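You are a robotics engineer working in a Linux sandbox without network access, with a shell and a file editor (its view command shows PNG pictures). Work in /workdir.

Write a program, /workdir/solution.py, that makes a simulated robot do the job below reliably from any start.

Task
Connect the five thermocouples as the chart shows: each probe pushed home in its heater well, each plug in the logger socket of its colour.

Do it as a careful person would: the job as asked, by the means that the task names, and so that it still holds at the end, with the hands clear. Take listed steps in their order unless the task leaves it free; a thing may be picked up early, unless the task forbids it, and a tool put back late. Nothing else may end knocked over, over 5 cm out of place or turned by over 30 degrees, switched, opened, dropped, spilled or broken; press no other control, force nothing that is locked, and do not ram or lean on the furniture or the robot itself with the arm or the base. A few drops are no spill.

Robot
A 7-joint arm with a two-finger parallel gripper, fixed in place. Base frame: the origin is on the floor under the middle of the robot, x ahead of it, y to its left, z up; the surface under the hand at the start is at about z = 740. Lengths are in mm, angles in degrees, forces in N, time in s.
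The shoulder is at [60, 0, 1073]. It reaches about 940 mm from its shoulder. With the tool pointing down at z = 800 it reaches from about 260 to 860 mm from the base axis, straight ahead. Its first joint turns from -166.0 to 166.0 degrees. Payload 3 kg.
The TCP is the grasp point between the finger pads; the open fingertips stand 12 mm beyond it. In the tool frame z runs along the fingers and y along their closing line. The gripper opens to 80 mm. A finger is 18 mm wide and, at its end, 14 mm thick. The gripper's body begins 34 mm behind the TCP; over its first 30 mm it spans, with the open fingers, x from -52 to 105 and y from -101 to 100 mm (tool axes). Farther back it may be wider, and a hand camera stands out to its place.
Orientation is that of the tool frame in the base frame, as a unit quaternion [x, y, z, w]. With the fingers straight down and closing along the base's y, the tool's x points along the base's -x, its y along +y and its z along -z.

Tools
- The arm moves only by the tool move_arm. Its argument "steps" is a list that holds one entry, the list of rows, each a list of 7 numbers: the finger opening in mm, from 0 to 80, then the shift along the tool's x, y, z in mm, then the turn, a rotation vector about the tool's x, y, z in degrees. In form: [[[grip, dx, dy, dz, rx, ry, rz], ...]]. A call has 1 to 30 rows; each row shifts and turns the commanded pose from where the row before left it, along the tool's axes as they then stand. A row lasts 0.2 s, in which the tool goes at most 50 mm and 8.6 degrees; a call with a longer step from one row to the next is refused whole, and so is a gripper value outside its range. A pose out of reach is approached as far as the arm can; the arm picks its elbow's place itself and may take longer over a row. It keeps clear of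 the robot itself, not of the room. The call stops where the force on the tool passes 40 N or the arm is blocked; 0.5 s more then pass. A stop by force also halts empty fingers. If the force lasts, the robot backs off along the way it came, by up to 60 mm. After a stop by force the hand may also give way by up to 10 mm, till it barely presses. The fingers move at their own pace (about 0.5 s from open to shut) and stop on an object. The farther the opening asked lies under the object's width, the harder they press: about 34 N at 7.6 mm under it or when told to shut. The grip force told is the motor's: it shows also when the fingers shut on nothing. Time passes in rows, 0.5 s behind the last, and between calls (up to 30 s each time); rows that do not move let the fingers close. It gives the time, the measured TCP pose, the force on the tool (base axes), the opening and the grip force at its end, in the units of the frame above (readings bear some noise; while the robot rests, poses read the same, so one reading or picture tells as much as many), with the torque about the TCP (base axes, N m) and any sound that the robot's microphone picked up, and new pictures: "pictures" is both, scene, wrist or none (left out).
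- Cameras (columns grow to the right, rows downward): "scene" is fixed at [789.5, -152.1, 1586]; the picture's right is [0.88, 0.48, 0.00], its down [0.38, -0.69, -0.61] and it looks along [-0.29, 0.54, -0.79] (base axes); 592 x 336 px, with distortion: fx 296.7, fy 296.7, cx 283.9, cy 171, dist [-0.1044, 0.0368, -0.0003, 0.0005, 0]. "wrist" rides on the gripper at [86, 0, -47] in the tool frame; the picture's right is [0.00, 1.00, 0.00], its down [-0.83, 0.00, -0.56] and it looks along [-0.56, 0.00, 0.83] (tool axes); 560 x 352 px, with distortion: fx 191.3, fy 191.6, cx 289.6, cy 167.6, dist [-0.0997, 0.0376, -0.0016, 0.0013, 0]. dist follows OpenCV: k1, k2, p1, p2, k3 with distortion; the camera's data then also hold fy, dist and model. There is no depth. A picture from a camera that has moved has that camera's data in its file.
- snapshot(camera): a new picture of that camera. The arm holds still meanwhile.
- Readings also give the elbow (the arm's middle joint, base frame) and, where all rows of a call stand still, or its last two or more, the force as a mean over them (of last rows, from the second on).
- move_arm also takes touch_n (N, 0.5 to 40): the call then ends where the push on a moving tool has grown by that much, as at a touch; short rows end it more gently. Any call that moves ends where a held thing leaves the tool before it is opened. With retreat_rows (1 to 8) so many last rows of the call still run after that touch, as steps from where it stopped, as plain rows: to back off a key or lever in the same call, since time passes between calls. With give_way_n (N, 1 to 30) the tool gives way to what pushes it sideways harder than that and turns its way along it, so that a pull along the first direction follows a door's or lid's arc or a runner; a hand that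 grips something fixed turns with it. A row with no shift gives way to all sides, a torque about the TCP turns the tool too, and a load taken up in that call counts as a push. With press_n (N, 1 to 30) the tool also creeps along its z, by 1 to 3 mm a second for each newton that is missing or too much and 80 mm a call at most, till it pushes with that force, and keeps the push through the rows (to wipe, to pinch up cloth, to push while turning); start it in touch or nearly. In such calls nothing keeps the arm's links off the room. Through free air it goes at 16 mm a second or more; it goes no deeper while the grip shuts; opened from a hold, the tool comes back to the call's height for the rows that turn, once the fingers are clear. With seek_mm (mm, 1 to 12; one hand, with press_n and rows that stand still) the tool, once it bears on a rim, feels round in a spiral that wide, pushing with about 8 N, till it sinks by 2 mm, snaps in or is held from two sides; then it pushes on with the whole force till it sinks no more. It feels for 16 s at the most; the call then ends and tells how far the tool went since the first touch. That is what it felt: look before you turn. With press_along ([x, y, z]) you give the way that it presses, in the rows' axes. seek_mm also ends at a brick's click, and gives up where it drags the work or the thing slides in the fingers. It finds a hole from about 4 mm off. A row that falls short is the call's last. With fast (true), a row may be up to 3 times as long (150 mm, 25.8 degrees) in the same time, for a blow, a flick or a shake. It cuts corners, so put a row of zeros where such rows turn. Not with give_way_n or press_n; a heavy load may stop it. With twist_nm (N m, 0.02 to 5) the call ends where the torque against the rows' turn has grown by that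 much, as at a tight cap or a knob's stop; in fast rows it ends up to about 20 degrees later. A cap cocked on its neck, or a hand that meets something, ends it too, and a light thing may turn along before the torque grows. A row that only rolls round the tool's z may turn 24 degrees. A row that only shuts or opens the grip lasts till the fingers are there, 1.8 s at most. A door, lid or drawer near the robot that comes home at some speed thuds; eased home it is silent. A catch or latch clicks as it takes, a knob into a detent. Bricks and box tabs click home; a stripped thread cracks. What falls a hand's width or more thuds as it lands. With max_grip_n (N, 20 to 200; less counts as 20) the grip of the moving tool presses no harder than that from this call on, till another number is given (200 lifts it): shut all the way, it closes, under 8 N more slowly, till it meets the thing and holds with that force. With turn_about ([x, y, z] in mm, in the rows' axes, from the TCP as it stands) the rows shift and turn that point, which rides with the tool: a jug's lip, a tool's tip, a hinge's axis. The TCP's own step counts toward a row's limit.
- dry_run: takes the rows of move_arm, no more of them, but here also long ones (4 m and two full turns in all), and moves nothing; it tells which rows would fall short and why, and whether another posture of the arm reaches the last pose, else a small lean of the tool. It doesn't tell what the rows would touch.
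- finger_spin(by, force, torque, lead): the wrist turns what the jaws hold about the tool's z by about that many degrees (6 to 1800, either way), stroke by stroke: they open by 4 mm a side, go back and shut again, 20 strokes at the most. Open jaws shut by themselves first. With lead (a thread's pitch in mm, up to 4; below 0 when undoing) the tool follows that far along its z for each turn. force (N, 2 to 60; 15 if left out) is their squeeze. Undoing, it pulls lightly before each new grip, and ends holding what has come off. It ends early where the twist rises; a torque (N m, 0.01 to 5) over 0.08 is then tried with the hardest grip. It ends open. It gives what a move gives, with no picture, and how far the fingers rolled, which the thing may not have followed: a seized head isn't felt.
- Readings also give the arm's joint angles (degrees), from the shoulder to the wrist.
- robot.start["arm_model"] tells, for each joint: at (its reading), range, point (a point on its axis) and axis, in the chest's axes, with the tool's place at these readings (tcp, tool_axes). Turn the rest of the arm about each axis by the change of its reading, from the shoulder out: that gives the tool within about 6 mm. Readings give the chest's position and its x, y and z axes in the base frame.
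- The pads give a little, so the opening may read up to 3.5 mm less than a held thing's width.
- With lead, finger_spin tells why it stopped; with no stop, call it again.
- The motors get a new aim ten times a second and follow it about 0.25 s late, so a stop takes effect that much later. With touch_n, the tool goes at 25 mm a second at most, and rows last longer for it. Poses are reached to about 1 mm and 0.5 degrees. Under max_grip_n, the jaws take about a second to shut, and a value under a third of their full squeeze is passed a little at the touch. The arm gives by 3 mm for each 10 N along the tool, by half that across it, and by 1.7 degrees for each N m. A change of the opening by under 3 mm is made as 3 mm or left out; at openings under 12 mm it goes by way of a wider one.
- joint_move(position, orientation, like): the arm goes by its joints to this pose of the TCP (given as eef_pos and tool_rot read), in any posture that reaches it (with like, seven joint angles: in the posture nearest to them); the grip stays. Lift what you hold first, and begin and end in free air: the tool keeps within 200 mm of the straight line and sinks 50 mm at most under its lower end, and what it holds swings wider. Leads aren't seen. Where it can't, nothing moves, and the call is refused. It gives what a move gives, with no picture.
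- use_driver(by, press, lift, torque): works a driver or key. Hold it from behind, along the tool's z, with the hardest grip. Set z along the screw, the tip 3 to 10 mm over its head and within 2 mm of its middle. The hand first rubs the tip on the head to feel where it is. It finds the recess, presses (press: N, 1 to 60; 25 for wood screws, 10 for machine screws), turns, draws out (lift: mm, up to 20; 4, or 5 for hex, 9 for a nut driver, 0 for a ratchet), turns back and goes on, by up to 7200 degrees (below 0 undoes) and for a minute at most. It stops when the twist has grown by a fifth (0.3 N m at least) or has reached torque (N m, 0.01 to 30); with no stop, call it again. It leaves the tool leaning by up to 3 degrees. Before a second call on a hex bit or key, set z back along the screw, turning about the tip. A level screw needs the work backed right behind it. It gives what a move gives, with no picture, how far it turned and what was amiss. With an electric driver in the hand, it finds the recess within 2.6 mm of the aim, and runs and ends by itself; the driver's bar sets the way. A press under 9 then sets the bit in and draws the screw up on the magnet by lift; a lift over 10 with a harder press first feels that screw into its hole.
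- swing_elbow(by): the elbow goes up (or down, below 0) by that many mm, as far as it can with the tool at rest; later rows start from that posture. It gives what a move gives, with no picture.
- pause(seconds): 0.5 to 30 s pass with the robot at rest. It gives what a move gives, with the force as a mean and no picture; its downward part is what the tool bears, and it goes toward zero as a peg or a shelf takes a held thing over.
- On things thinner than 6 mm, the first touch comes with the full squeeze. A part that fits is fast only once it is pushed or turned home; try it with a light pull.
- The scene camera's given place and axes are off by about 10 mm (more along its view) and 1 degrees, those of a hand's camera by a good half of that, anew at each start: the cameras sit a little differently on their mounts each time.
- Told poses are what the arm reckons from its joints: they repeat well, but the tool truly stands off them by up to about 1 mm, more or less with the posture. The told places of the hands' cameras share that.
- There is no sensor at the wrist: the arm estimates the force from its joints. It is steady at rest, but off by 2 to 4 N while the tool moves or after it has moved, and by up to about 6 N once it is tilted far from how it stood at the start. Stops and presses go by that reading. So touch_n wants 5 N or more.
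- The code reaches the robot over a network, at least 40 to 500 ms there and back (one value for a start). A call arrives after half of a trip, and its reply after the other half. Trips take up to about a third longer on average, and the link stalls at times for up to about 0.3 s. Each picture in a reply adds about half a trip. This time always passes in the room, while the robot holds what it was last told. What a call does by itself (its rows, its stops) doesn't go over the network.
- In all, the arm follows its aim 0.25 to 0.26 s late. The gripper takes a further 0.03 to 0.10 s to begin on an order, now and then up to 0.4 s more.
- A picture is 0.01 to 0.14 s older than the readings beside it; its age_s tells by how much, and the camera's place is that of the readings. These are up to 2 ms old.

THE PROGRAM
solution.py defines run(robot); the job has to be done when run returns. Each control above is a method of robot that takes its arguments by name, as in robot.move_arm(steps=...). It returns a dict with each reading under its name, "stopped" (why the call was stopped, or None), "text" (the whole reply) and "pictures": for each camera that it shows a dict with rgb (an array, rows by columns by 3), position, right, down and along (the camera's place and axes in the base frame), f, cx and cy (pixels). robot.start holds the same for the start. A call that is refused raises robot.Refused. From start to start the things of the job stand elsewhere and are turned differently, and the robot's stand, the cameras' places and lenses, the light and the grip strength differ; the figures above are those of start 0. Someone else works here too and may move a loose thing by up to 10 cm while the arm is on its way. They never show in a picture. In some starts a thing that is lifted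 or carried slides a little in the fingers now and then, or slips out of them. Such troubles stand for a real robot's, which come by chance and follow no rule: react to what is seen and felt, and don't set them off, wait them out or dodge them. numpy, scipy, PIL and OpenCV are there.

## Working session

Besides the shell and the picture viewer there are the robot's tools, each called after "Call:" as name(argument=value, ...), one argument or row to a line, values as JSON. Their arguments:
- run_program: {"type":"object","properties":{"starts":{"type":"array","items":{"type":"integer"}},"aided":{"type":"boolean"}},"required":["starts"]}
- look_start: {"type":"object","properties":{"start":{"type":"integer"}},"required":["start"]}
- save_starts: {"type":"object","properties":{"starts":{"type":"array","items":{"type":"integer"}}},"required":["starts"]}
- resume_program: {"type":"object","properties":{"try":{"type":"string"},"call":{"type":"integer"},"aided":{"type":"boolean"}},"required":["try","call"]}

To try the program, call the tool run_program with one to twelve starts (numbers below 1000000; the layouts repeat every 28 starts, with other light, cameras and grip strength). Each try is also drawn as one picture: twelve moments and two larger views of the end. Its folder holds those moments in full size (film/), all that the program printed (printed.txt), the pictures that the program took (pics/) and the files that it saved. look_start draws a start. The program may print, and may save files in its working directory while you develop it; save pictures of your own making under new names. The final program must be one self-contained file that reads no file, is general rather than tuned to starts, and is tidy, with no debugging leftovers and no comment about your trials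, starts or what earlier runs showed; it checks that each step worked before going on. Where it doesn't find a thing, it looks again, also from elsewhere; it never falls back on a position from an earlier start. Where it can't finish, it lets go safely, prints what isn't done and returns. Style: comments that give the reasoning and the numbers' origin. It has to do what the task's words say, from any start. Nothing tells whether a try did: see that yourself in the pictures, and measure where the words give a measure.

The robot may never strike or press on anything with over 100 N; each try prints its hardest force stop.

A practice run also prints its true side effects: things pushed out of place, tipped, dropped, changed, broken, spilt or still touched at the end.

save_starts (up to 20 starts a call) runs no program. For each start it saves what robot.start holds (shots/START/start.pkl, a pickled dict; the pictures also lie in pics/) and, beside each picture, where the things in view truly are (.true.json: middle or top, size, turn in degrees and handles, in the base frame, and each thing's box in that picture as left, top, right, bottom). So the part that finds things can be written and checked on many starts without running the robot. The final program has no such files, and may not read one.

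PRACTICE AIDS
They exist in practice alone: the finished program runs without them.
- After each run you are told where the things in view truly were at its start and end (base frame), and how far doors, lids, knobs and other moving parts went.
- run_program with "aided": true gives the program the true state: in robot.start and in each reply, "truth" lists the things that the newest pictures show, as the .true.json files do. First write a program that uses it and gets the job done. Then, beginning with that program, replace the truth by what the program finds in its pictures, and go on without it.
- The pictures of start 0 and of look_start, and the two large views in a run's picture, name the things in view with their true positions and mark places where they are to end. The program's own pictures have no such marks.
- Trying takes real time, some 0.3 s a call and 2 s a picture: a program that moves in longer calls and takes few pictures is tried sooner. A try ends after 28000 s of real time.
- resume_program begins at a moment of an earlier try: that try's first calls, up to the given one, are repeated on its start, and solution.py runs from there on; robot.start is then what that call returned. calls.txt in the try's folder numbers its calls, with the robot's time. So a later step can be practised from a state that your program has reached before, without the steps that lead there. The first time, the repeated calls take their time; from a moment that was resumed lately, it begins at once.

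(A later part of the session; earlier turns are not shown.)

```bash
cd /workdir && cat src/50_plan.py
```

```text
# ---------------------------------------------------------------- planning

HOVER = 55.0          # the last look is taken from this far above a grasp
PROBE_LEAN = 45.0
TOW_HEIGHT = 8.0      # fingers that draw a cable pass over other cables


class Grasp:
    """A tool pose, the opening to come down with, and the width of the catch."""

    def __init__(self, pose, opening, width):
        self.pose, self.opening, self.width = pose, opening, width

    def moved(self, pose):
        return Grasp(pose, self.opening, self.width)

    def resembles(self, other):
        change = self.pose.inverse() @ other.pose
        return np.linalg.norm(change.p) < 3 and np.linalg.norm(turn_vector(change.R)) < 7

    def raised(self, by):
        return self.pose.shifted(UP * by), winding(self.pose)


def as_held(part, tool):
    """A part with its pose in the tool frame, once the closing pads have
    centred it and squared it up."""
    lying = tool.inverse() @ part.pose
    if abs(lying.y[1]) < 0.7:
        return Part(part.colour, part.shape, lying)
    along = unit(lying.x * [1, 0, 1])
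    across = np.array([0, 1.0 if part.shape is PROBE else np.sign(lying.y[1]), 0])
    return Part(part.colour, part.shape,
                Pose(lying.p * [1, 0, 1], np.stack([along, across, np.cross(along, across)], 1)))


def fingertips_at(point, axes, height):
    """The tool pose whose lowest fingertip edge is at this height over point."""
    drop = FINGER_TIP * abs(axes[2, 2]) + FINGER_HALF_WIDTH * abs(axes[2, 0])
    ahead = axes[:, 2] * [1, 1, 0] * FINGER_TIP / 2
    return Pose(point * [1, 1, 0] - ahead + UP * (height + drop), axes)


def floor_under(height):
    """The surface at about this height, not counting a cable or two on it."""
    for floor in TABLE_Z + np.array([0.0, LOGGER_SIZE[2], WELL_HEIGHT]):
        if abs(height - floor) < 8:
            return floor
    return max(height, TABLE_Z)


def underside(part):
    return floor_under(part.pose.to_world(part.shape.corners)[:, 2].min())


def working_grasps(part):
    """Grasps from which a part can go straight into its seat, best first.

    A plug is taken across its width with the camera behind it. A probe has to
    be tipped upright, and the hand fits neither flat on the table nor flat
    over the logger: so it leans half of the way when it takes the probe, and
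    the other half at the well. The camera is then on the tip's side."""
    azimuth, floor, width = azimuth_of(part.pose.x), underside(part), 2 * part.shape.half[1]
    if part.shape is PLUG:
        # At 5 mm up the fingers pass over cables that lie beside the plug.
        for lean, gap, opening in itertools.product((0, 20), (1.5, 5.0), (39, 33)):
            yield Grasp(fingertips_at(part.pose.at(-1, 0, 0), tool_axes(azimuth, lean), floor + gap), opening, width)
    else:
        for skew, opening in itertools.product((0, 8, -8), (28, 22)):
            axes = tool_axes(azimuth + skew + 180, PROBE_LEAN, azimuth + skew)
            yield Grasp(fingertips_at(part.pose.p, axes, floor + 0.8), opening + abs(skew) / 4, width)


def moving_grasps(part):
    """Grasps that are good enough to put a part somewhere else."""
    outward, azimuth = azimuth_of(part.pose.p - SHOULDER), azimuth_of(part.pose.x)
    length, width, _ = 2 * part.shape.half
    skews = (0,) if part.shape is PLUG else (0, 15, -15, 30, -30)
    for gap, skew, lean, back in itertools.product((1.0, 4.0), skews, (0, 25), (0, 180)):
        heading = azimuth + skew + back
        toward = heading if abs(wrap(heading - outward)) < 90 else heading + 180
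        yield Grasp(fingertips_at(part.pose.p, tool_axes(heading, lean, toward), underside(part) + gap),
                    width + 10 + abs(skew) / 2.2, width)
    # Beside the equipment the hand only fits lengthwise. It then takes the end
    # faces just above the nose and the relief; leaning, it gets a whole corner of a plug.
    for lean, toward, heading in itertools.product((20, 32, 10, 2), (90, -90), (90, -90)):
        axes = tool_axes(azimuth + heading, lean, azimuth + toward)
        above, downhill = RELIEF_RADIUS, 0.0
        if part.shape is PLUG:
            above = max(above, PIN_GAP / 2 * np.sin(np.radians(lean)) + PIN_RADIUS)
            downhill = -6 * np.sign(axes[2, 0])
        yield Grasp(Pose(part.pose.p + axes @ [downhill, 0, -FINGER_TIP - above - 0.4], axes), length + 8, length)


class Room:
    """What the hand has to keep clear of, and the plans that follow from it."""

    def __init__(self, bench):
        self.bench = bench
        self.fixed = list(fixtures(bench).values())
        self.loose, self.seated = {}, {}       # Parts by (colour, shape)

    def seat(self, colour, shape):
        """The part as it sits when it is home."""
        if shape is PLUG:
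            logger, middle = self.bench.logger, SOCKET_HOLES[self.bench.socket_of[colour]].mean(0)
            pose = Pose(logger.to_world(middle) - logger.x * shape.half[0], logger.R)
        else:
            heater, well = self.bench.heater, WELLS[self.bench.well_of[colour]]
            pose = Pose(heater.to_world(well) + UP * shape.half[0], heater.R @ turn([0, 90, 0]))
        return Part(colour, shape, pose)

    def solids(self, but=None):
        parts = {**self.loose, **self.seated}
        return self.fixed + [part.box() for key, part in parts.items()
                             if but is None or key != (but.colour, but.shape)]

    def fits(self, pose, opening, solids, margin=6.0, finger_margin=1.0, load=()):
        body = pose.to_world(HAND_POINTS)
        fingers = pose.to_world(np.concatenate([finger_points(opening), np.reshape(load, (-1, 3))]))
        return body[:, 2].min() > TABLE_Z + 5 and all(
            box.distance(pose.p) > 300 or (box.distance(fingers).min() > finger_margin
                                           and box.distance(body).min() > margin) for box in solids)

    def allows(self, grasp, solids, spare=0.0):
        return (in_reach(grasp.pose, 10 + 2 * spare) and winding(grasp.pose) is not None
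                and self.fits(grasp.pose, grasp.opening, solids, 6 + spare, 1 + spare / 2))

    def uncluttered(self, grasp, scene, colour, body=None):
        """True if the fingers would catch nothing besides what they go for."""
        pose, half_width = grasp.pose, grasp.width / 2
        tips = pose.to_world([[-FINGER_HALF_WIDTH, 0, FINGER_TIP], [FINGER_HALF_WIDTH, 0, FINGER_TIP]])
        lowest = tips[:, 2].min()
        middle = tips[tips[:, 2] < lowest + 4].mean(0)
        along = unit(np.cross(pose.y, UP))
        ys = span(-grasp.opening / 2 - 14, grasp.opening / 2 + 14, 1.5)
        floor = grid(middle * [1, 1, 0] + UP * (floor_under(lowest - 4) + CABLE_RADIUS),
                     pose.y, along, ys, span(-11, 11, 1.5))
        others = [name for name in COLOURS if name != colour]
        checks = [(name, floor[:, abs(ys) < half_width - 2.5] + UP * 13) for name in others if name != "black"]
        if lowest - floor[0, 0, 2] < CABLE_RADIUS + 0.4:
            # A part's own shadow and side reach some 4 mm beyond it.
            checks += [(name, floor[:, abs(ys) > half_width + (4.5 if name in (colour, "black") else 0)])
                       for name in COLOURS]
        return all((scene.looks(name, points, beside=body if name == colour else None) > 0.33).sum() < 4
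                   for name, points in checks if points.size)

    def clutter(self, scene, colours):
        """The points of the table that leads of these colours lie on."""
        logger = self.bench.logger
        top = grid(logger.at(0, 0, CABLE_RADIUS), logger.x, logger.y,
                   span(TABLE_EDGE, 260, 2.5), span(-560, 560, 2.5))
        return np.r_[top[np.any([scene.looks(name, top) > 0.33 for name in colours], 0)], [SHOULDER]]

    def grasps(self, choices, part, scene=None):
        """The choices that fit; with a scene, only those clear of cables."""
        solids = self.solids(part)
        return (grasp for grasp in choices(part) if self.allows(grasp, solids)
                and (scene is None or self.uncluttered(grasp, scene, part.colour, part.box())))

    def handy(self, part, solids):
        """True if a part left here can be taken even if it settles a bit off."""
        place = self.bench.logger.to_local(part.pose.p)
        nose = self.bench.logger.to_local(part.pose.at(part.shape.half[0] + part.shape.nose, 0, 0))
        return place[0] > TABLE_EDGE + 55 and nose[0] > TABLE_EDGE and all(
            self.allows(next(working_grasps(Part(part.colour, part.shape, part.pose @ upright(np.zeros(3), yaw)))),
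                        solids, 10) for yaw in (0, 12, -12))

    def resting_places(self, part, scene):
        """Free places to lay a part where it is handy, the nearest first."""
        logger, solids = self.bench.logger, self.solids(part)
        key = (part.colour, PROBE if part.shape is PLUG else PLUG)
        anchor = (self.seated.get(key) or self.loose.get(key) or part).tail
        # A probe's cable goes along with it; half of a plug's stays where it lies.
        clutter = cKDTree(self.clutter(scene, [c for c in COLOURS if c != part.colour or part.shape is PLUG]))
        places = grid(logger.at(0, 0, part.shape.half[2]), logger.x, logger.y,
                      span(-120, 160, 20), span(-440, 440, 20)).reshape(-1, 3)
        onward = np.linalg.norm(places - logger.at(-70, 0, 0), axis=1) * (part.shape is PLUG)
        choices = []
        for change in span(-180, 165, 15):
            way = level(azimuth_of(part.pose.x) + change)
            reach = np.linalg.norm(places - 60 * way - anchor, axis=1)
            gap = np.min([clutter.query(places + k * way)[0] for k in (-15, 0, 15)]
                         + [box.distance(places + k * way) for box in solids for k in (-25, 0, 40)], 0)
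            # In mm of carrying: a degree of turning counts 1, a mm too near other things 10.
            carried = np.linalg.norm(places - part.pose.p, axis=1)
            cost = carried + 0.3 * onward + abs(change) + 10 * np.maximum(38 - gap, 0)
            choices += [(cost[i], i, change)
                        for i in np.flatnonzero((gap > 16) & (reach < CABLE_LENGTH - 90) & (carried > 35))]
        for _, i, change in sorted(choices):
            laid = Part(part.colour, part.shape, upright(places[i], azimuth_of(part.pose.x) + change))
            if self.handy(laid, solids):
                yield laid, change

    def pinches(self, colour, cable, seen, scene):
        """(index, grasp) for points of a traced cable, from its start on."""
        solids = self.solids()
        for i in range(3, len(cable) - 2, 2):
            point, along = cable[i], cable[i + 2] - cable[i - 2]
            if (seen[i - 1:i + 2].min() < 0.25 or self.bench.logger.to_local(point)[0] < TABLE_EDGE + 8
                    or point[2] > cable[0, 2] + 15):
                continue
            for skew, back in itertools.product((0, 25, -25), (180, 0)):
                axes = tool_axes(azimuth_of(along) + back + skew)
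                grasp = Grasp(fingertips_at(point, axes, max(TABLE_Z, point[2] - 9)), 15 + abs(skew) / 3,
                              2 * CABLE_RADIUS + 0.5 + abs(skew) / 2.5)
                if self.allows(grasp, solids) and self.uncluttered(grasp, scene, colour):
                    yield i, grasp
                    break

    def tows(self, part, scene):
        """(grasp, pull, outcome) that draw a part by its cable, the most promising
        first. The pulls are nearly straight, as a cable drawn sideways springs back."""
        cable, seen = scene.cable(part)
        solids, logger, start = self.solids(part), self.bench.logger, part.pose.p
        clutter, width = cKDTree(self.clutter(scene, set(COLOURS) - {part.colour})), part.shape.half[1]
        plans = []
        for i, grasp in list(self.pinches(part.colour, cable, seen, scene))[:16:2]:
            for veer, length in itertools.product(span(-30, 30, 10), span(40, 180, 20)):
                pull = length * level(azimuth_of(cable[i] - start) + veer)
                way = (cable[i] + pull - start) * [1, 1, 0]
                travel = np.linalg.norm(way) - TRACE_STEP * i - np.linalg.norm(part.tail - start)
                track = start + np.outer(span(0, travel, 5), unit(way))
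                if (travel > 40 and logger.to_local(track[-1])[0] > TABLE_EDGE + 70
                        and logger.to_local(start + way)[0] > TABLE_EDGE - 20):
                    # In mm of pulling: what scrapes along the equipment, runs over other
                    # leads or ends near them; a far pinch makes the outcome less sure.
                    scrape = np.maximum(width + 5 - np.min([box.distance(track) for box in self.fixed], 0), 0)
                    gaps = clutter.query(track)[0]
                    cost = (length + 2 * (i + abs(veer)) + 2 * scrape.sum() + 8 * (gaps < width).sum()
                            + 8 * max(30 - gaps[-1], 0))
                    laid = Part(part.colour, part.shape, upright(
                        track[-1] * [1, 1, 0] + UP * (TABLE_Z + part.shape.half[2]), azimuth_of(-way)))
                    # Needing a second tow is as bad as 250 mm more.
                    plans += [(cost + 250 * (not final), final, grasp, pull, laid) for final in (True, False)]
        for _, final, grasp, pull, laid in sorted(plans, key=lambda plan: plan[0]):
            if (not final or any(self.allows(g, self.fixed, 6) for g in moving_grasps(laid))) and all(
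                    self.allows(grasp.moved(grasp.pose.shifted(UP * TOW_HEIGHT + t * pull)), solids)
                    for t in span(0, 1, 0.125)):
                yield grasp, pull, laid

    def route(self, start, goal, opening, held=None):
        """A path between two (pose, heading): up, across and down, as low as
        clears everything. The hand turns upright, so that the ends of its
        body cannot dip under a cable."""
        (first, facing), (last, heading) = start, goal
        solids = self.solids(held)
        load = () if held is None else held.pose.to_world(
            np.r_[held.shape.corners, [[held.shape.half[0] + held.shape.nose, 0, 0]]])
        # A plug goes round the logger's corner, so that its cable stays on the table.
        (u, v, _), (_, bound, _) = self.bench.logger.to_local([first.p, last.p])
        corner = self.bench.logger.at(-70, np.clip(v, -190, 190), 0)
        rounding = held is not None and held.shape is PLUG and u > -70 and abs(bound) < min(abs(v), 190)
        places = np.array([first.p] + [corner] * bool(rounding) + [last.p]) * [1, 1, 0]
        covered = np.cumsum(np.r_[0, np.linalg.norm(np.diff(places, axis=0), axis=1) + 1e-3])
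        headings = facing + (heading - facing) * covered / covered[-1]
        lowest = max(first.p[2], last.p[2])
        for height in span(lowest, max(lowest, TABLE_Z + 340), 15):
            stops = places + UP * height
            if held is not None:
                # Rising at a slant keeps the cable slack.
                stops[0] += min(0.7 * (height - first.p[2]), covered[1] / 2) * unit(places[1] - places[0])
            path = [upright_stop(p, h) for p, h in zip(stops, headings)]
            if abs(heading - facing) < 25:
                path[0], path[-1] = (Pose(stops[0], first.R), facing), (Pose(stops[-1], last.R), heading)
            path.append(goal)
            if all(self.fits(p, opening, solids, *((14, 14) if p.p[2] > height - 1 else (4, 1)), load)
                   for p, _ in along_path(start, path, 20, 10)):
                return path
        raise Trouble("there is no free way for the hand")

    def delivery(self, start, held):
        """The path that brings a lifted part to just before its seat."""
        logger, seat = self.bench.logger, self.seat(held.colour, held.shape)
        before = (seat.pose @ held.pose.inverse()).shifted(-seat.pose.x * (held.shape.nose + 20))
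        if held.shape is PROBE:
            before = before.shifted(-logger.x * 50)
        return self.route(start, (before, winding(before)), 2 * held.shape.half[1], held)
```

```bash
cd /workdir && cat src/60_job.py
```

```text
# ---------------------------------------------------------------- the job

MAX_TRIES = 7
MAX_OUT = 2.0              # the height of a probe is measured to about 1 mm
COVERED = 75.0             # nose, body and relief of a plug, and a finger's width
SNAG_FORCE = 14.0          # well over the 6 N by which the reading drifts
# Where to try a nose: (in the plane between the pads, across it). A hole
# takes it from about 1.2 mm off.
TOUCHES = ([(0, 0), (2, 0), (-2, 0), (4, 0), (-4, 0), (6, 0), (-6, 0)]
           + list(itertools.product((1, -1), (1.7, -1.7))) + [(8, 0), (-8, 0), (10, 0), (-10, 0)])


class Job:
    def __init__(self, arm):
        self.arm = arm
        self.bench = Bench(arm)
        self.room = Room(self.bench)
        self.held = None       # the Part in the fingers, posed in the tool frame
        self.taken = None      # the Grasp that picked it up
        self.failed = []       # Grasps that caught nothing, or the wrong thing
        self.doubts = {}       # what is amiss with seated parts
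        self.outward = dict.fromkeys(COLOURS, 999.0)
        self.tries = dict.fromkeys(itertools.product(COLOURS, (PLUG, PROBE)), 0)

    # -- getting about

    def go(self, *path, **options):
        stopped = self.arm.move(*path, **options)
        if stopped:
            raise Trouble("the hand was " + str(stopped))

    def route(self, goal):
        return self.room.route(self.arm.here, goal, max(self.arm.opening, self.arm.grip), self.held)

    def arrive(self, path, **options):
        """Follows a path, takes a picture and checks that the hand got there."""
        self.go(*path, settle=2, pictures=PICTURES, **options)
        miss = path[-1][0].inverse() @ self.arm.pose
        if np.linalg.norm(miss.p) > 8 or np.linalg.norm(turn_vector(miss.R)) > 4:
            raise Trouble("the arm fell short")

    # -- looking

    def sight(self):
        return Sight(self.arm.view(), self.bench)

    def views(self, eyes):
        """The scene from these camera places, of which the first is high up."""
        arm, sights = self.arm, []
        arm.grip = 80.0
        for eye in eyes:
            pose = camera_pose(eye, azimuth_of(self.bench.logger.x))
            outward = unit((pose.p - SHOULDER) * [1, 1, 0])
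            distance = (pose.p - SHOULDER) @ outward
            stop = upright_stop(pose.p + outward * max(330 - distance, 0), winding(pose))
            self.go(*self.route(stop), settle=2, pictures="wrist")
            if not sights and max(abs(arm.joints[[2, 4]])) > 35:
                arm.repose(*stop)
                arm.look()
            sights.append(self.sight())
        return Scene(sights, self.bench)

    def survey(self, centre):
        """Three views of a place, none from straight above it, where the
        ceiling light glares on the plugs. Notes the loose parts they show."""
        logger = self.bench.logger
        side = np.sign(logger.to_local(centre)[1] + 1e-6)
        scene = self.views([centre * [1, 1, 0] + logger.R @ [-back, side * out, TABLE_Z + height]
                            for back, out, height in ((190, 0, 310), (90, 70, 250), (110, -50, 250))])
        for key in itertools.product(COLOURS, (PLUG, PROBE)):
            if key not in self.room.seated:
                part, known = scene.find(*key), self.room.loose.get(key)
                if known is not None and np.linalg.norm(known.pose.p - centre) < 200:
                    del self.room.loose[key]
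                # A poor match does not oust what was seen somewhere else.
                if (part is not None and np.linalg.norm(part.pose.p - centre) < 330
                        and (part.match > 0.65 or key not in self.room.loose)):
                    part.free = scene.free_length(part)
                    self.room.loose[key] = part
        return scene

    def locate(self, colour, shape):
        """Looks where the part was last seen, then all round the logger."""
        key, logger = (colour, shape), self.bench.logger
        places = [logger.at(u, v, 0) for u, v in ((0, 0), (60, 280), (60, -280), (150, 440), (150, -440))]
        for _ in range(8):
            known = self.room.loose.get(key)
            if known is None and not places:
                break
            centre = known.pose.p if known else places.pop(0)
            scene = self.survey(centre)
            part = self.room.loose.get(key)
            if part is not None and np.linalg.norm(part.pose.p - centre) < 130:
                return part, scene
        raise Trouble("it is nowhere to be seen")

    # -- taking and leaving

    def untried(self, grasps):
        """The first few grasps that have not failed before."""
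        return itertools.islice((g for g in grasps if not any(map(g.resembles, self.failed))), 4)

    def can_reach(self, grasp, part=None):
        """Whether the arm really gets to a grasp, and with the part to its seat."""
        try:
            path = self.route(grasp.raised(HOVER)) + [grasp.pose]
            if part is not None:
                held = as_held(part, grasp.pose)
                path += [grasp.raised(HOVER), *self.room.delivery(grasp.raised(HOVER), held),
                         self.room.seat(part.colour, part.shape).pose @ held.pose.inverse()]
        except Trouble:
            return False
        return self.arm.can_follow(*path)

    def hover(self, grasp):
        arm, pose = self.arm, grasp.pose
        path = self.route(grasp.raised(HOVER))
        # Fingers that point away from the robot bend the wrist back to its
        # limit, unless the forearm is rolled over first.
        away = wrap(azimuth_of(pose.z) - azimuth_of(pose.p - SHOULDER))
        if angle_between(pose.z, -UP) > 40 and abs(away) < 45 and np.linalg.norm(pose.p - SHOULDER) < 830:
            high, heading = grasp.raised(TABLE_Z + 230 - pose.p[2])
            if arm.repose(high, heading, 135 if heading < azimuth_of(pose.p - SHOULDER) else -135):
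                path = [grasp.raised(HOVER)]
        arm.grip = grasp.opening
        self.arrive(path)

    def lower(self, pose, feel=False):
        """Down to a grasp, the last of the way gently. To feel for the table
        it aims 5 mm lower: the arm gives 3 mm before it senses 10 N."""
        stopped = self.arm.move(pose.shifted(UP * 16), step=15)
        if not stopped:
            stopped = self.arm.move(pose.shifted(-UP * 5 * feel), step=2.5, touch_n=9)
        if self.arm.pose.p[2] > pose.p[2] + 4.5:
            raise Trouble("the fingers did not get all the way down")
        if stopped:
            self.arm.move(self.arm.pose.shifted(UP * 0.6))

    def take(self, part, grasp):
        """Picks a part up and lifts it."""
        arm = self.arm
        self.hover(grasp)
        # It may have been moved since the survey, so it is measured afresh.
        now = fit_part([self.sight()], part, (6, 6, 0.3, 0.01, 0.3, 10), (9, 6, 3, 2))
        shift = now.pose.p - part.pose.p
        skew = wrap(azimuth_of(now.pose.x) - azimuth_of(part.pose.x))
        debug("hover", round(now.match, 2), shift.round(1), round(skew, 1))
        if now.match < 0.4 or np.linalg.norm(shift) > 5 or abs(skew) > 8:
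            raise Trouble("it is no longer where it was seen")
        self.failed.append(grasp)
        self.lower(Pose(grasp.pose.p + shift * [1, 1, 0], turn(UP * skew) @ grasp.pose.R))
        self.close(grasp, now)
        self.go(arm.pose.shifted(UP * HOVER), step=12, settle=2, pictures=PICTURES)
        self.check_grip()
        self.failed.pop()
        debug("held", truly(arm, self.held, True))

    def close(self, grasp, part):
        self.arm.set_grip(0, pictures=PICTURES)
        self.taken = grasp.moved(self.arm.pose)
        self.check_grip()
        self.held = as_held(part, self.arm.pose)

    def check_grip(self):
        # The pads give by up to 3.5 mm.
        if not -4 < self.arm.opening - self.taken.width < 1.5:
            raise Trouble(f"the fingers are {self.arm.opening:.1f} mm apart")

    def put_down(self, grasp):
        self.go(*self.route(grasp.raised(30)), step=20)
        self.lower(grasp.pose)
        self.let_go(grasp.opening)

    def let_go(self, opening):
        self.held = None
        self.arm.set_grip(opening)
        self.arm.move(self.arm.pose.shifted(-self.arm.pose.z * HOVER), step=12, settle=2, pictures=PICTURES)

    def recover(self):
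        """Empties the hand, if possible where it took its load, and raises it."""
        arm = self.arm
        if self.held is not None and arm.opening > 1:
            try:
                return self.put_down(self.taken.moved(self.taken.pose.shifted(UP)))
            except Trouble as trouble:
                print("while laying it back:", trouble)
        self.let_go(min(arm.opening + 12, 80) if arm.grip == 0 else arm.grip)

    # -- making a part handy

    def shift(self, part, scene, grasps):
        """Lays a part down where it is handy; False if it cannot be taken."""
        grasps = [grasp for grasp in self.untried(grasps) if self.can_reach(grasp)]
        solids = self.room.solids(part)
        for laid, change in itertools.islice(self.room.resting_places(part, scene), 25 if grasps else 0):
            for grasp in grasps:
                # The part squares up to the fingers, so their skew counts as turned already.
                skew = wrap(4 * (winding(grasp.pose) - azimuth_of(part.pose.x))) / 4
                spin = turn(UP * (change - skew))
                offset = grasp.pose.p - part.pose.p * [1, 1, 0] - UP * (underside(part) - TABLE_Z - 1)
                put = grasp.moved(Pose(laid.pose.p * [1, 1, 0] + spin @ offset, spin @ grasp.pose.R))
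                if self.room.allows(put, solids) and abs(winding(put.pose) - winding(grasp.pose)) < 185:
                    debug("shift", self.bench.logger.to_local(laid.pose.p).round(), change, "w", grasp.width)
                    self.take(part, grasp)
                    self.room.loose[part.colour, part.shape] = laid
                    self.put_down(put)
                    return True
        return False

    def tow(self, part, scene):
        """Draws a part out by its cable; False if that cannot be done."""
        plans = (plan for plan in self.room.tows(part, scene) if not any(map(plan[0].resembles, self.failed)))
        for grasp, pull, laid in itertools.islice(plans, 6):
            if self.can_reach(grasp):
                self.failed.append(grasp)
                debug("tow", self.bench.logger.to_local(grasp.pose.p).round(), (pull @ self.bench.logger.R).round())
                self.hover(grasp)
                self.lower(grasp.pose, feel=True)
                self.arm.set_grip(0)
                if not 0.5 < self.arm.opening < 5:
                    raise Trouble("the fingers missed the cable")
                start = self.arm.pose.shifted(UP * TOW_HEIGHT)
                self.room.loose[part.colour, part.shape] = laid
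                self.arm.move(start, start.shifted(pull), step=5, touch_n=12)
                self.let_go(grasp.opening)
                return True
        return False

    # -- seating

    def depth(self, seat):
        """How far the held part still is from home."""
        return float((seat.pose.p - (self.arm.pose @ self.held.pose).p) @ seat.pose.x)

    def enter(self, seat, home):
        """Gets the nose into its hole; returns how far off the aim that was.

        A part pivots easily between the pads, so its nose may be off in the
        plane between them, and rubbing it about would only pivot it more.
        It is set down lightly at one place after another instead."""
        arm, way, nose = self.arm, seat.pose.x, seat.shape.nose
        for swung, sideways in TOUCHES:
            offset = swung * np.cross(home.y, way) + sideways * home.y
            arm.move(home.shifted(offset - way * (nose + 5)), step=5, touch_n=9)
            arm.move(home.shifted(offset - way * (nose + 3)), home.shifted(offset - way * 0.4 * nose),
                     step=1.5, touch_n=8)
            self.check_grip()
            debug("entered", swung, sideways, round(nose - self.depth(seat), 1), (arm.force @ seat.pose.R).round(1))
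            if self.depth(seat) < 0.7 * nose:
                return offset
            self.go(arm.pose.shifted(-way * 4))
        raise Trouble("its hole was not found")

    def push(self, home, seat):
        """Pushes the held part on till it snaps home, and lets go."""
        self.arm.heard = ""
        # Push fits take up to 25 N, and the reading may be 6 N off.
        for force in (22, 35):
            self.arm.move(home.shifted(seat.pose.x * 14), step=1.4, touch_n=force, pictures=PICTURES)
            debug("pushed", round(self.depth(seat), 1), (self.arm.force @ seat.pose.R).round(1), self.arm.heard)
            if "snap" in self.arm.heard:
                return self.let_go(2 * seat.shape.half[1] + 9)
        raise Trouble("it did not snap home")

    def insert(self, seat):
        arm = self.arm
        self.arrive(self.room.delivery(arm.here, self.held), step=20, touch_n=SNAG_FORCE)
        debug("held", truly(arm, self.held, True))
        home = seat.pose @ self.held.pose.inverse()
        before = home.shifted(-seat.pose.x * (seat.shape.nose + 14))
        self.go(before, step=10, touch_n=SNAG_FORCE, pictures=PICTURES)
        try:
            # On the way in the hand comes back over the hole, which sets the part straight.
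            self.push(home.shifted(0.3 * self.enter(seat, home)), seat)
        except Trouble:
            arm.move(before, step=4)
            raise

    def standing_out(self, seat):
        """Measures a seated probe from where the hand is after letting it go."""
        axes = tool_axes(azimuth_of(self.bench.heater.x), PROBE_LEAN)
        pose = Pose(seat.pose.p - HOVER * axes[:, 2], axes)
        if np.linalg.norm(self.arm.pose.p - pose.p) > 15:
            self.arrive(self.route((pose, winding(pose))))
        out = self.sight().standing_out(seat)
        debug("out", out, truly(self.arm, seat))
        return out

    def reseat(self, seat, swing):
        """Frees a cable that is caught under a probe's handle: draws the probe
        half out, turns it so that its cable swings aside, and pushes it home."""
        arm, heading = self.arm, azimuth_of(self.bench.heater.x)
        # So high on the handle, the palm clears the cables of the other probes.
        grasp = Grasp(Pose(seat.pose.p + UP * 18, tool_axes(heading)), 26, 2 * PROBE.half[1])
        self.hover(grasp)
        self.lower(grasp.pose)
        self.close(grasp, seat)
        turned = Pose(arm.pose.p, tool_axes(heading + swing))
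        # The arm gives up to 8 mm before the push fit does.
        self.go(arm.pose.shifted(UP * 20), step=2, pictures=PICTURES)
        arm.move((turned.shifted(UP * 20), heading + swing), swing=6, twist_nm=1.0, settle=2, pictures=PICTURES)
        self.push(Pose(turned.p, arm.pose.R), seat)

    def seat(self, part, grasp):
        key = (part.colour, part.shape)
        seat = self.room.seat(*key)
        self.take(part, grasp)
        self.insert(seat)
        self.room.seated[key] = seat
        del self.room.loose[key]
        if part.shape is PROBE:
            self.settle(seat)

    def settle(self, seat):
        """A probe also snaps in on top of a cable, and then stands out by 3 mm."""
        swings = [100, -100, -100, 100]
        while (self.standing_out(seat) or 0) > MAX_OUT:
            self.doubts[seat.colour, PROBE] = "is not quite home"
            if not swings:
                return
            self.reseat(seat, swings.pop(0))
        self.doubts.pop((seat.colour, PROBE), None)

    # -- the order of work

    def next_part(self):
        """The part to see to next, or None.

        All plugs go first, as a connected lead hangs across the sockets beside
        its own; on each side from the logger outward, so that each cable is
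        laid on top of those before it. The probes then go in reverse, and no
        two cables get linked. A plug that lies under another lead waits."""
        room, logger = self.room, self.bench.logger
        plugs, probes = ([(colour, shape) for colour in COLOURS
                          if (colour, shape) not in room.seated and self.tries[colour, shape] < MAX_TRIES]
                         for shape in (PLUG, PROBE))
        probes = [(colour, PROBE) for colour, _ in room.seated if (colour, PROBE) in probes]

        def urgency(key):
            # Between the sides: a cable to an outer well passes the inner ones, so its probe should come later.
            beyond = [k for k in plugs if self.outward[k[0]] / self.outward[key[0]] > 1]
            return len(beyond), abs(self.bench.well_of[key[0]] - 2)

        free = [key for key in plugs if key not in room.loose or room.loose[key].free > COVERED]
        return max(free, key=urgency) if free else probes[-1] if probes else max(plugs, key=urgency, default=None)

    def advance(self, part, scene):
        """One step with a part: seats it, or else makes it handy."""
        debug("==", part.colour, part.shape.name, self.bench.logger.to_local(part.pose.p).round(), round(wrap(azimuth_of(part.pose.x) - azimuth_of(self.bench.logger.x))), round(part.match, 2), "free", part.free, truly(self.arm, part))
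        # A cable across a plug's front would ride along on it.
        if part.shape is PROBE or (part.free > 45 and scene.imprint(part) > MIN_IMPRINT):
            for grasp in self.untried(self.room.grasps(working_grasps, part, scene)):
                if self.can_reach(grasp, part):
                    return self.seat(part, grasp)
        if not (self.shift(part, scene, self.room.grasps(moving_grasps, part, scene)) or self.tow(part, scene)
                or self.shift(part, scene, self.room.grasps(moving_grasps, part))):
            raise Trouble("there is no way to take it")

    def work(self):
        put_off = set()
        while (key := self.next_part()) is not None:
            try:
                part, scene = self.locate(*key)
                if key not in put_off and self.next_part() != key:
                    put_off.add(key)
                    continue
                self.advance(part, scene)
            except Trouble as trouble:
                print(f"{key[0]} {key[1].name}: {trouble}")
                self.recover()
            self.tries[key] += 1
            put_off.clear()

    def take_stock(self):
        """Notes how far out each lead lies (to the left above 0), going by the
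        nearest point of the stretch of cable behind its plug."""
        logger = self.bench.logger
        for side in (-1, 1):
            self.survey(logger.at(60, side * 280, 0))
        for (colour, shape), part in self.room.loose.items():
            if shape is PLUG:
                leg = logger.to_local(part.pose.p - np.outer(span(0, CABLE_LENGTH / 2, 10), part.pose.x))
                self.outward[colour] = np.copysign(np.linalg.norm(leg - [-90, 0, 0], axis=1).min(), leg[0, 1])
        debug("outward", {k: round(v) for k, v in self.outward.items()})

    def run(self):
        logger = self.bench.logger
        self.take_stock()
        self.work()
        self.views([logger.at(*eye) for eye in ((-130, 0, 310), (-110, 60, 210), (-110, -60, 210), (20, -60, 260), (20, 60, 260))])
        self.views([logger.at(-150, 0, 330)])
        print("seated", len(self.room.seated), self.doubts)


def run(robot):
    Job(Arm(robot)).run()
```

```bash
cd /workdir && cat src/30_bench.py
```

```text
# ---------------------------------------------------------------- the bench
# The logger's frame lies on the table under its middle socket, the heater's
# under its middle well; x points away from the sockets' side, y to the left.

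SOCKET_HOLES = np.array([[[0.0, (2 - i) * SOCKET_PITCH + side * PIN_GAP / 2, SOCKET_HEIGHT]
                          for side in (1, -1)] for i in range(5)])
WELLS = np.array([[0.0, (2 - i) * WELL_PITCH, WELL_HEIGHT] for i in range(5)])


def spot_logger(view, around, reach, azimuths, step):
    """Rough logger pose from its lid: dark, with a pale green display at the
    right end. Returns (score, pose), the score being 1 at best."""
    xs = span(-reach, reach, step)
    ground = grid(np.array([around[0], around[1], TABLE_Z + LOGGER_SIZE[2]]),
                  level(0), level(90), xs, xs)
    rgb = view.at(ground)
    shown = rgb.min(-1) > 0
    rgb = np.log(np.where(shown[..., None], rgb, np.median(view.rgb, (0, 1))) + 8)
    grey, green = rgb.mean(-1), rgb[..., 1] - rgb[..., [0, 2]].mean(-1)
    outward = (ground - SHOULDER)[..., :2]
    distance = np.linalg.norm(outward, axis=-1)
    ks = step * np.arange(-(150 // step), 150 // step + 1)

    def mean(image, part):
        return cv2.filter2D(image, -1, np.float32(part / part.sum()))

    best = (-1.0, None)
    for azimuth in azimuths:
        x, y, _ = np.moveaxis(upright(np.zeros(3), azimuth).to_local(
            grid(np.zeros(3), level(0), level(90), ks, ks)), -1, 0)
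        display = (abs(x - 4) < 12) & (abs(y + 80) < 27)
        lid = (abs(x) < 35) & (abs(y) < 126) & ~((abs(x - 4) < 18) & (abs(y + 80) < 33))
        front = (x < -40) & (x > -50) & (abs(y) < 126)
        sides = [lid & side for side in (y > -47, y < -113, (y < -47) & (x > 22), (y < -47) & (x < -14))]
        shade = mean(grey, lid)
        # The divisors are the contrasts of a clear view, in log brightness.
        cues = [(mean(grey, display) - np.max([mean(grey, side) for side in sides], 0)) / 0.6,
                (mean(green, display) - np.max([mean(green, side) for side in sides], 0)) / 0.1,
                (mean(grey, front) - shade) / 0.35]
        uneven = np.sqrt(np.clip(mean(grey * grey, lid) - shade ** 2, 0, None))
        usable = (distance > 300) & (distance < 850) & (outward @ level(azimuth)[:2] > 0.3 * distance)
        score = np.prod(np.tanh(1.5 * np.clip(cues, 0, None)), 0) * np.exp(-2 * uneven) * usable
        row, column = np.unravel_index(score.argmax(), score.shape)
        if score[row, column] > best[0]:
            face = ground[row, column] - level(azimuth) * LOGGER_SIZE[0] / 2
            best = (float(score[row, column]), upright(face - UP * LOGGER_SIZE[2], azimuth))
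    return best


def see_sockets(view, logger):
    """Pairs of (hole in the logger's frame, its pixel)."""
    xs, ys = span(-140, 140, 0.5), span(-30, 30, 0.5)
    face = grid(logger.at(0, 0, SOCKET_HEIGHT), -logger.y, -UP, xs, ys)
    darkest = view.at(face).min(-1)      # all five colours are dark in this
    x, y = np.meshgrid(span(-120, 120, 0.5), span(-14, 14, 0.5))
    patches = ~((abs((x + SOCKET_PITCH / 2) % SOCKET_PITCH - SOCKET_PITCH / 2) < 17.5)
                & (abs(y) < 10) & (abs(x) < 112))
    score, (row, column) = best_match(darkest, patches)
    if score < 0.4:
        return []
    found = []
    for holes in SOCKET_HOLES:
        near = grid(face[row, column] + logger.y * holes[:, 1].mean(), -logger.y, -UP,
                    span(-31, 31, 0.5), span(-18, 18, 0.5))
        score, place = best_match(view.at(near).min(-1), patches[:, abs(x[0]) <= 22])
        middles = [find_hole(view, near[place] + logger.y * side * PIN_GAP / 2,
                             -logger.y, -UP, 2.8, 2.5) for side in (1, -1)]
        if score > 0.5 and all(m is not None for m in middles) and np.linalg.norm(
                middles[0] - middles[1] - logger.y * PIN_GAP) < 1.5:
            found += [(hole, view.pixels(m)) for hole, m in zip(holes, middles)]
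    return found


def see_wells(view, heater, reach):
    """Pairs of (well in the heater's frame, its pixel). A well is dark inside
    a wholly bright ring, which tells it from the numerals beside it."""
    xs, ys = span(-100 - reach, 100 + reach, 1.0), span(-reach - 25, reach + 25, 1.0)
    top = grid(heater.at(0, 0, WELL_HEIGHT), -heater.y, -heater.x, xs, ys)
    grey = view.at(top).mean(-1)
    r = np.hypot(*np.meshgrid(np.arange(-12, 13), np.arange(-12, 13)))
    ring = cv2.erode(grey, np.uint8((r > 7.5) & (r < 11)))
    spots = np.clip(1 - grey / (ring + 1), 0, 0.4) * (grey > 0)
    spots = cv2.dilate(spots, np.ones((3, 7), np.uint8))
    best = (0.0, None)
    rows, columns = np.meshgrid(np.flatnonzero(abs(ys) <= reach), np.flatnonzero(abs(xs) <= reach))
    for slant in np.radians(span(-12, 12, 1.0)):
        r = rows[..., None] + np.int32(np.round(-WELLS[:, 1] * np.sin(slant)))
        c = columns[..., None] + np.int32(np.round(-WELLS[:, 1] * np.cos(slant)))
        total = spots[r, c].sum(-1)
        k = np.unravel_index(total.argmax(), total.shape)
        if total[k] > best[0]:
            best = (total[k], top[r[k], c[k]])
    if best[0] < 0.6:
        return []
    middles = [find_hole(view, p, heater.y, heater.x, 3.2, 5.0) for p in best[1]]
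    return [(well, view.pixels(m)) for well, m in zip(WELLS, middles) if m is not None]


def adjust(sightings, logger, heater):
    """Fits the hand camera's mount and both boxes' poses to the holes seen.
    sightings holds (view, 0 for the logger or 1 for the heater, pairs)."""
    def unpack(v):
        boxes = [upright(box.p * [1, 1, 0] + [w[0], w[1], TABLE_Z + v[12]], azimuth_of(box.x) + w[2])
                 for box, w in ((logger, v[6:9]), (heater, v[9:12]))]
        return Pose(v[:3], turn(v[3:6])), boxes

    def misfit(v):
        mount, boxes = unpack(v)
        errors = []
        for view, box, pairs in sightings:
            view.pose = view.told @ mount
            points, pixels = (np.array(a) for a in zip(*pairs))
            errors.append((view.pixels(boxes[box].to_world(points)) - pixels).ravel())
        return np.concatenate(errors)

    # Priors: the mount is off by about 6 mm and 0.6 degrees, the table by
    # little, the boxes by anything; 0.4 px is what a hole's place is good for.
    prior = 0.4 / np.array([6, 6, 6, 0.6, 0.6, 0.6, 99, 99, 30, 99, 99, 30, 0.5])
    fit = least_squares(lambda v: np.r_[misfit(v), v * prior], np.zeros(13),
                        loss="soft_l1", f_scale=0.4)
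    mount, boxes = unpack(fit.x)
    return mount, *boxes, float(np.median(np.abs(misfit(fit.x))))


def numeral(number):
    """The numerals 1 to 5 as strokes, 29 mm high, at 1 px to the mm."""
    strokes = {
        1: [[(-7, -8), (0, -13), (1, -13), (1, 12)], [(-8, 12), (9, 12)]],
        2: [[(-8, -8), (-5, -12), (0, -13), (5, -12), (8, -7), (5, -1), (-5, 7), (-8, 12), (9, 12)]],
        3: [[(-8, -9), (-4, -13), (3, -13), (7, -9), (6, -3), (-1, -1), (6, 1), (8, 6),
             (5, 11), (0, 13), (-5, 11), (-8, 8)]],
        4: [[(5, 13), (5, -13), (3, -13), (-9, 6), (10, 6)]],
        5: [[(8, -12), (-6, -12), (-7, 0), (0, -3), (6, -1), (8, 5), (6, 10), (0, 13),
             (-5, 11), (-8, 8)]]}
    return 1 - lettering(strokes[number], (37, 31), 1, 3)


def read_chart(view, heater):
    """Returns the chart's pose (the middle of its foot) and {colour: well}."""
    slope = np.array([np.sin(np.radians(CHART_TILT)), 0, np.cos(np.radians(CHART_TILT))])

    def board(across, up):
        return grid(np.zeros(3), level(-90), slope, np.array(across, float),
                    np.array(up, float)).reshape(-1, 3)

    # The ten colour patches (85 and 51 mm wide, 25 high) against the paper.
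    edges = np.array([CHART_LEAD - 42, CHART_LEAD + 42, CHART_SOCKET - 25, CHART_SOCKET + 25])
    inward = np.array([1, -1, 1, -1])
    ink = board(edges + 6 * inward, np.r_[CHART_ROWS - 7, CHART_ROWS + 7])
    paper = np.r_[board(edges - 8 * inward, np.r_[CHART_ROWS - 7, CHART_ROWS + 7]),
                  board(edges + 6 * inward, np.r_[CHART_ROWS - 18, CHART_ROWS + 18])]
    darkest = np.log(view.rgb.min(-1) + 30)
    chroma = view.rgb.max(-1) - view.rgb.min(-1)

    def score(places, azimuth):
        R = turn(UP * azimuth)
        on, off = (view.pixels(places[:, None] + points @ R.T) for points in (ink, paper))
        dark, light = view.sample(on, darkest), view.sample(off, darkest)
        colour = view.sample(on, chroma).mean(1) - view.sample(off, chroma).mean(1)
        return (light.mean(1) - dark.mean(1) - light.std(1) + colour / 100) * (dark.min(1) > 0)

    place, azimuth = heater.at(190, 0, 0), azimuth_of(heater.x)
    for depth, width, swing, step in ((160, 260, 30, 8.0), (12, 12, 4, 1.5)):
        places = grid(place, heater.x, heater.y, span(-depth, depth, step),
                      span(-width, width, step)).reshape(-1, 3)
        azimuths = azimuth + span(-swing, swing, step / 3)
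        scores = np.array([score(places, a) for a in azimuths])
        i, j = np.unravel_index(scores.argmax(), scores.shape)
        place, azimuth = places[j], azimuths[i]
    chart = upright(place, azimuth)

    white = np.median(view.at(chart.to_world(paper)), 0)
    colours = name_colours([np.median(view.at(chart.to_world(
        board(edges + 5 * inward, [row - 7, row, row + 7]))), 0) / white for row in CHART_ROWS])
    likeness = np.zeros((5, 5))
    for i, row in enumerate(CHART_ROWS):
        cell = grid(chart.to_world(board([CHART_DIGIT], [row])[0]), -chart.y,
                    -chart.R @ slope, span(-21, 21, 1.0), span(-23, 23, 1.0))
        likeness[i] = [best_match(view.at(cell).mean(-1), numeral(n))[0] for n in range(1, 6)]
    rows, wells = linear_sum_assignment(-likeness)
    if likeness[rows, wells].min() < 0.6 or (likeness.argmax(1) != wells).sum() > 1:
        raise Trouble("the chart cannot be read from here")
    return chart, dict(zip(colours, wells.tolist()))


class Bench:
    """Finds the logger, heater and chart, and calibrates the hand camera."""

    def __init__(self, arm):
        self.arm = arm
        for guess in self.guesses():
            try:
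                self.measure(guess)
                return
            except Trouble as trouble:
                print("looking again:", trouble)
        raise Trouble("the logger, the heater or the chart was not found")

    def guesses(self):
        """Rough logger poses: from the first pictures, then from a sweep."""
        def spot(view):
            return spot_logger(view, SHOULDER, 1000, span(-174, 180, 6), 5.0)

        for camera in ("wrist", "scene"):
            score, pose = spot(View(self.arm.robot.start["pictures"][camera]))
            if score > 0.15:
                yield pose
        ahead = azimuth_of(self.arm.pose.p - SHOULDER)
        for azimuth in ahead + np.array([0, 40, 80, 20, -40, -80]):
            high = Pose(SHOULDER + level(azimuth) * 430, tool_axes(azimuth))
            score, pose = spot(self.arm.look((high, azimuth)))
            if score > 0.15:
                yield pose

    def look_from(self, frame, eye, swing=0.0, lean=0.0):
        heading = azimuth_of(frame.x) + swing
        stop = (camera_pose(frame.at(*eye), heading, lean), heading)
        if not self.arm.can_follow(stop):
            raise Trouble("a viewpoint is out of reach")
        return self.arm.look(stop)

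    def measure(self, logger):
        # From 330 mm up the hand clears everything, however poor the guess.
        high = self.look_from(logger, (-130, 0, 330))
        score, logger = spot_logger(high, logger.p, 330, azimuth_of(logger.x) + span(-20, 20, 4), 3.0)
        score, logger = spot_logger(high, logger.p, 210, azimuth_of(logger.x) + span(-3, 3, 1), 1.5)
        if score < 0.25:
            raise Trouble("no logger where it was expected")
        self.logger, self.heater = logger, logger.shifted(logger.x * WELLS_BEHIND_FACE)
        self.sightings = []
        # Turning the hand between views parts the mount's error from the boxes' places.
        front = self.look_from(self.logger, (-140, 0, 180))
        self.add(front, 0, see_sockets(front, self.logger), 6)
        for eye, swing in (((-115, -75, 180), 35), ((-115, 75, 180), -35)):
            view = self.look_from(self.logger, eye, swing)
            self.add(view, 0, see_sockets(view, self.logger), 4)
        above = self.look_from(self.logger, (35, 0, 235))
        self.add(above, 1, see_wells(above, self.heater, 40), 5)
        high.pose = high.told @ self.arm.mount
        self.add(high, 0, see_sockets(high, self.logger), 0)
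        self.add(high, 1, see_wells(high, self.heater, 4), 0)

        beside = [[0, side * 13.5, SOCKET_HEIGHT + z] for side in (1, -1) for z in (-5, 0, 5)]
        white = np.median(front.at(self.logger.to_world(
            [[0, k * SOCKET_PITCH, z] for k in (-1.5, -0.5, 0.5, 1.5) for z in (12, 18)])), 0)
        names = name_colours([np.median(front.at(self.logger.to_world(beside) + self.logger.y * y), 0)
                              / white for y in SOCKET_HOLES[..., 1].mean(1)])
        self.socket_of = {name: i for i, name in enumerate(names)}
        self.read()

    def add(self, view, box, pairs, needed):
        if len(pairs) < needed:
            raise Trouble("too few socket holes or wells in view")
        if pairs:
            self.sightings.append((view, box, pairs))
            mount, logger, heater, misfit = adjust(self.sightings, self.logger, self.heater)
            if misfit > 0.8:
                raise Trouble("the views of the logger and heater disagree")
            self.arm.mount, self.logger, self.heater, self.misfit = mount, logger, heater, misfit

    def read(self):
        for eye, lean in (((-40, 0, 260), 32), ((-70, 70, 280), 30), ((-70, -70, 280), 30)):
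            try:
                self.chart, self.well_of = read_chart(self.look_from(self.heater, eye, 0, lean), self.heater)
                return
            except Trouble as trouble:
                print("looking again:", trouble)
        raise Trouble("the chart was not read")
```

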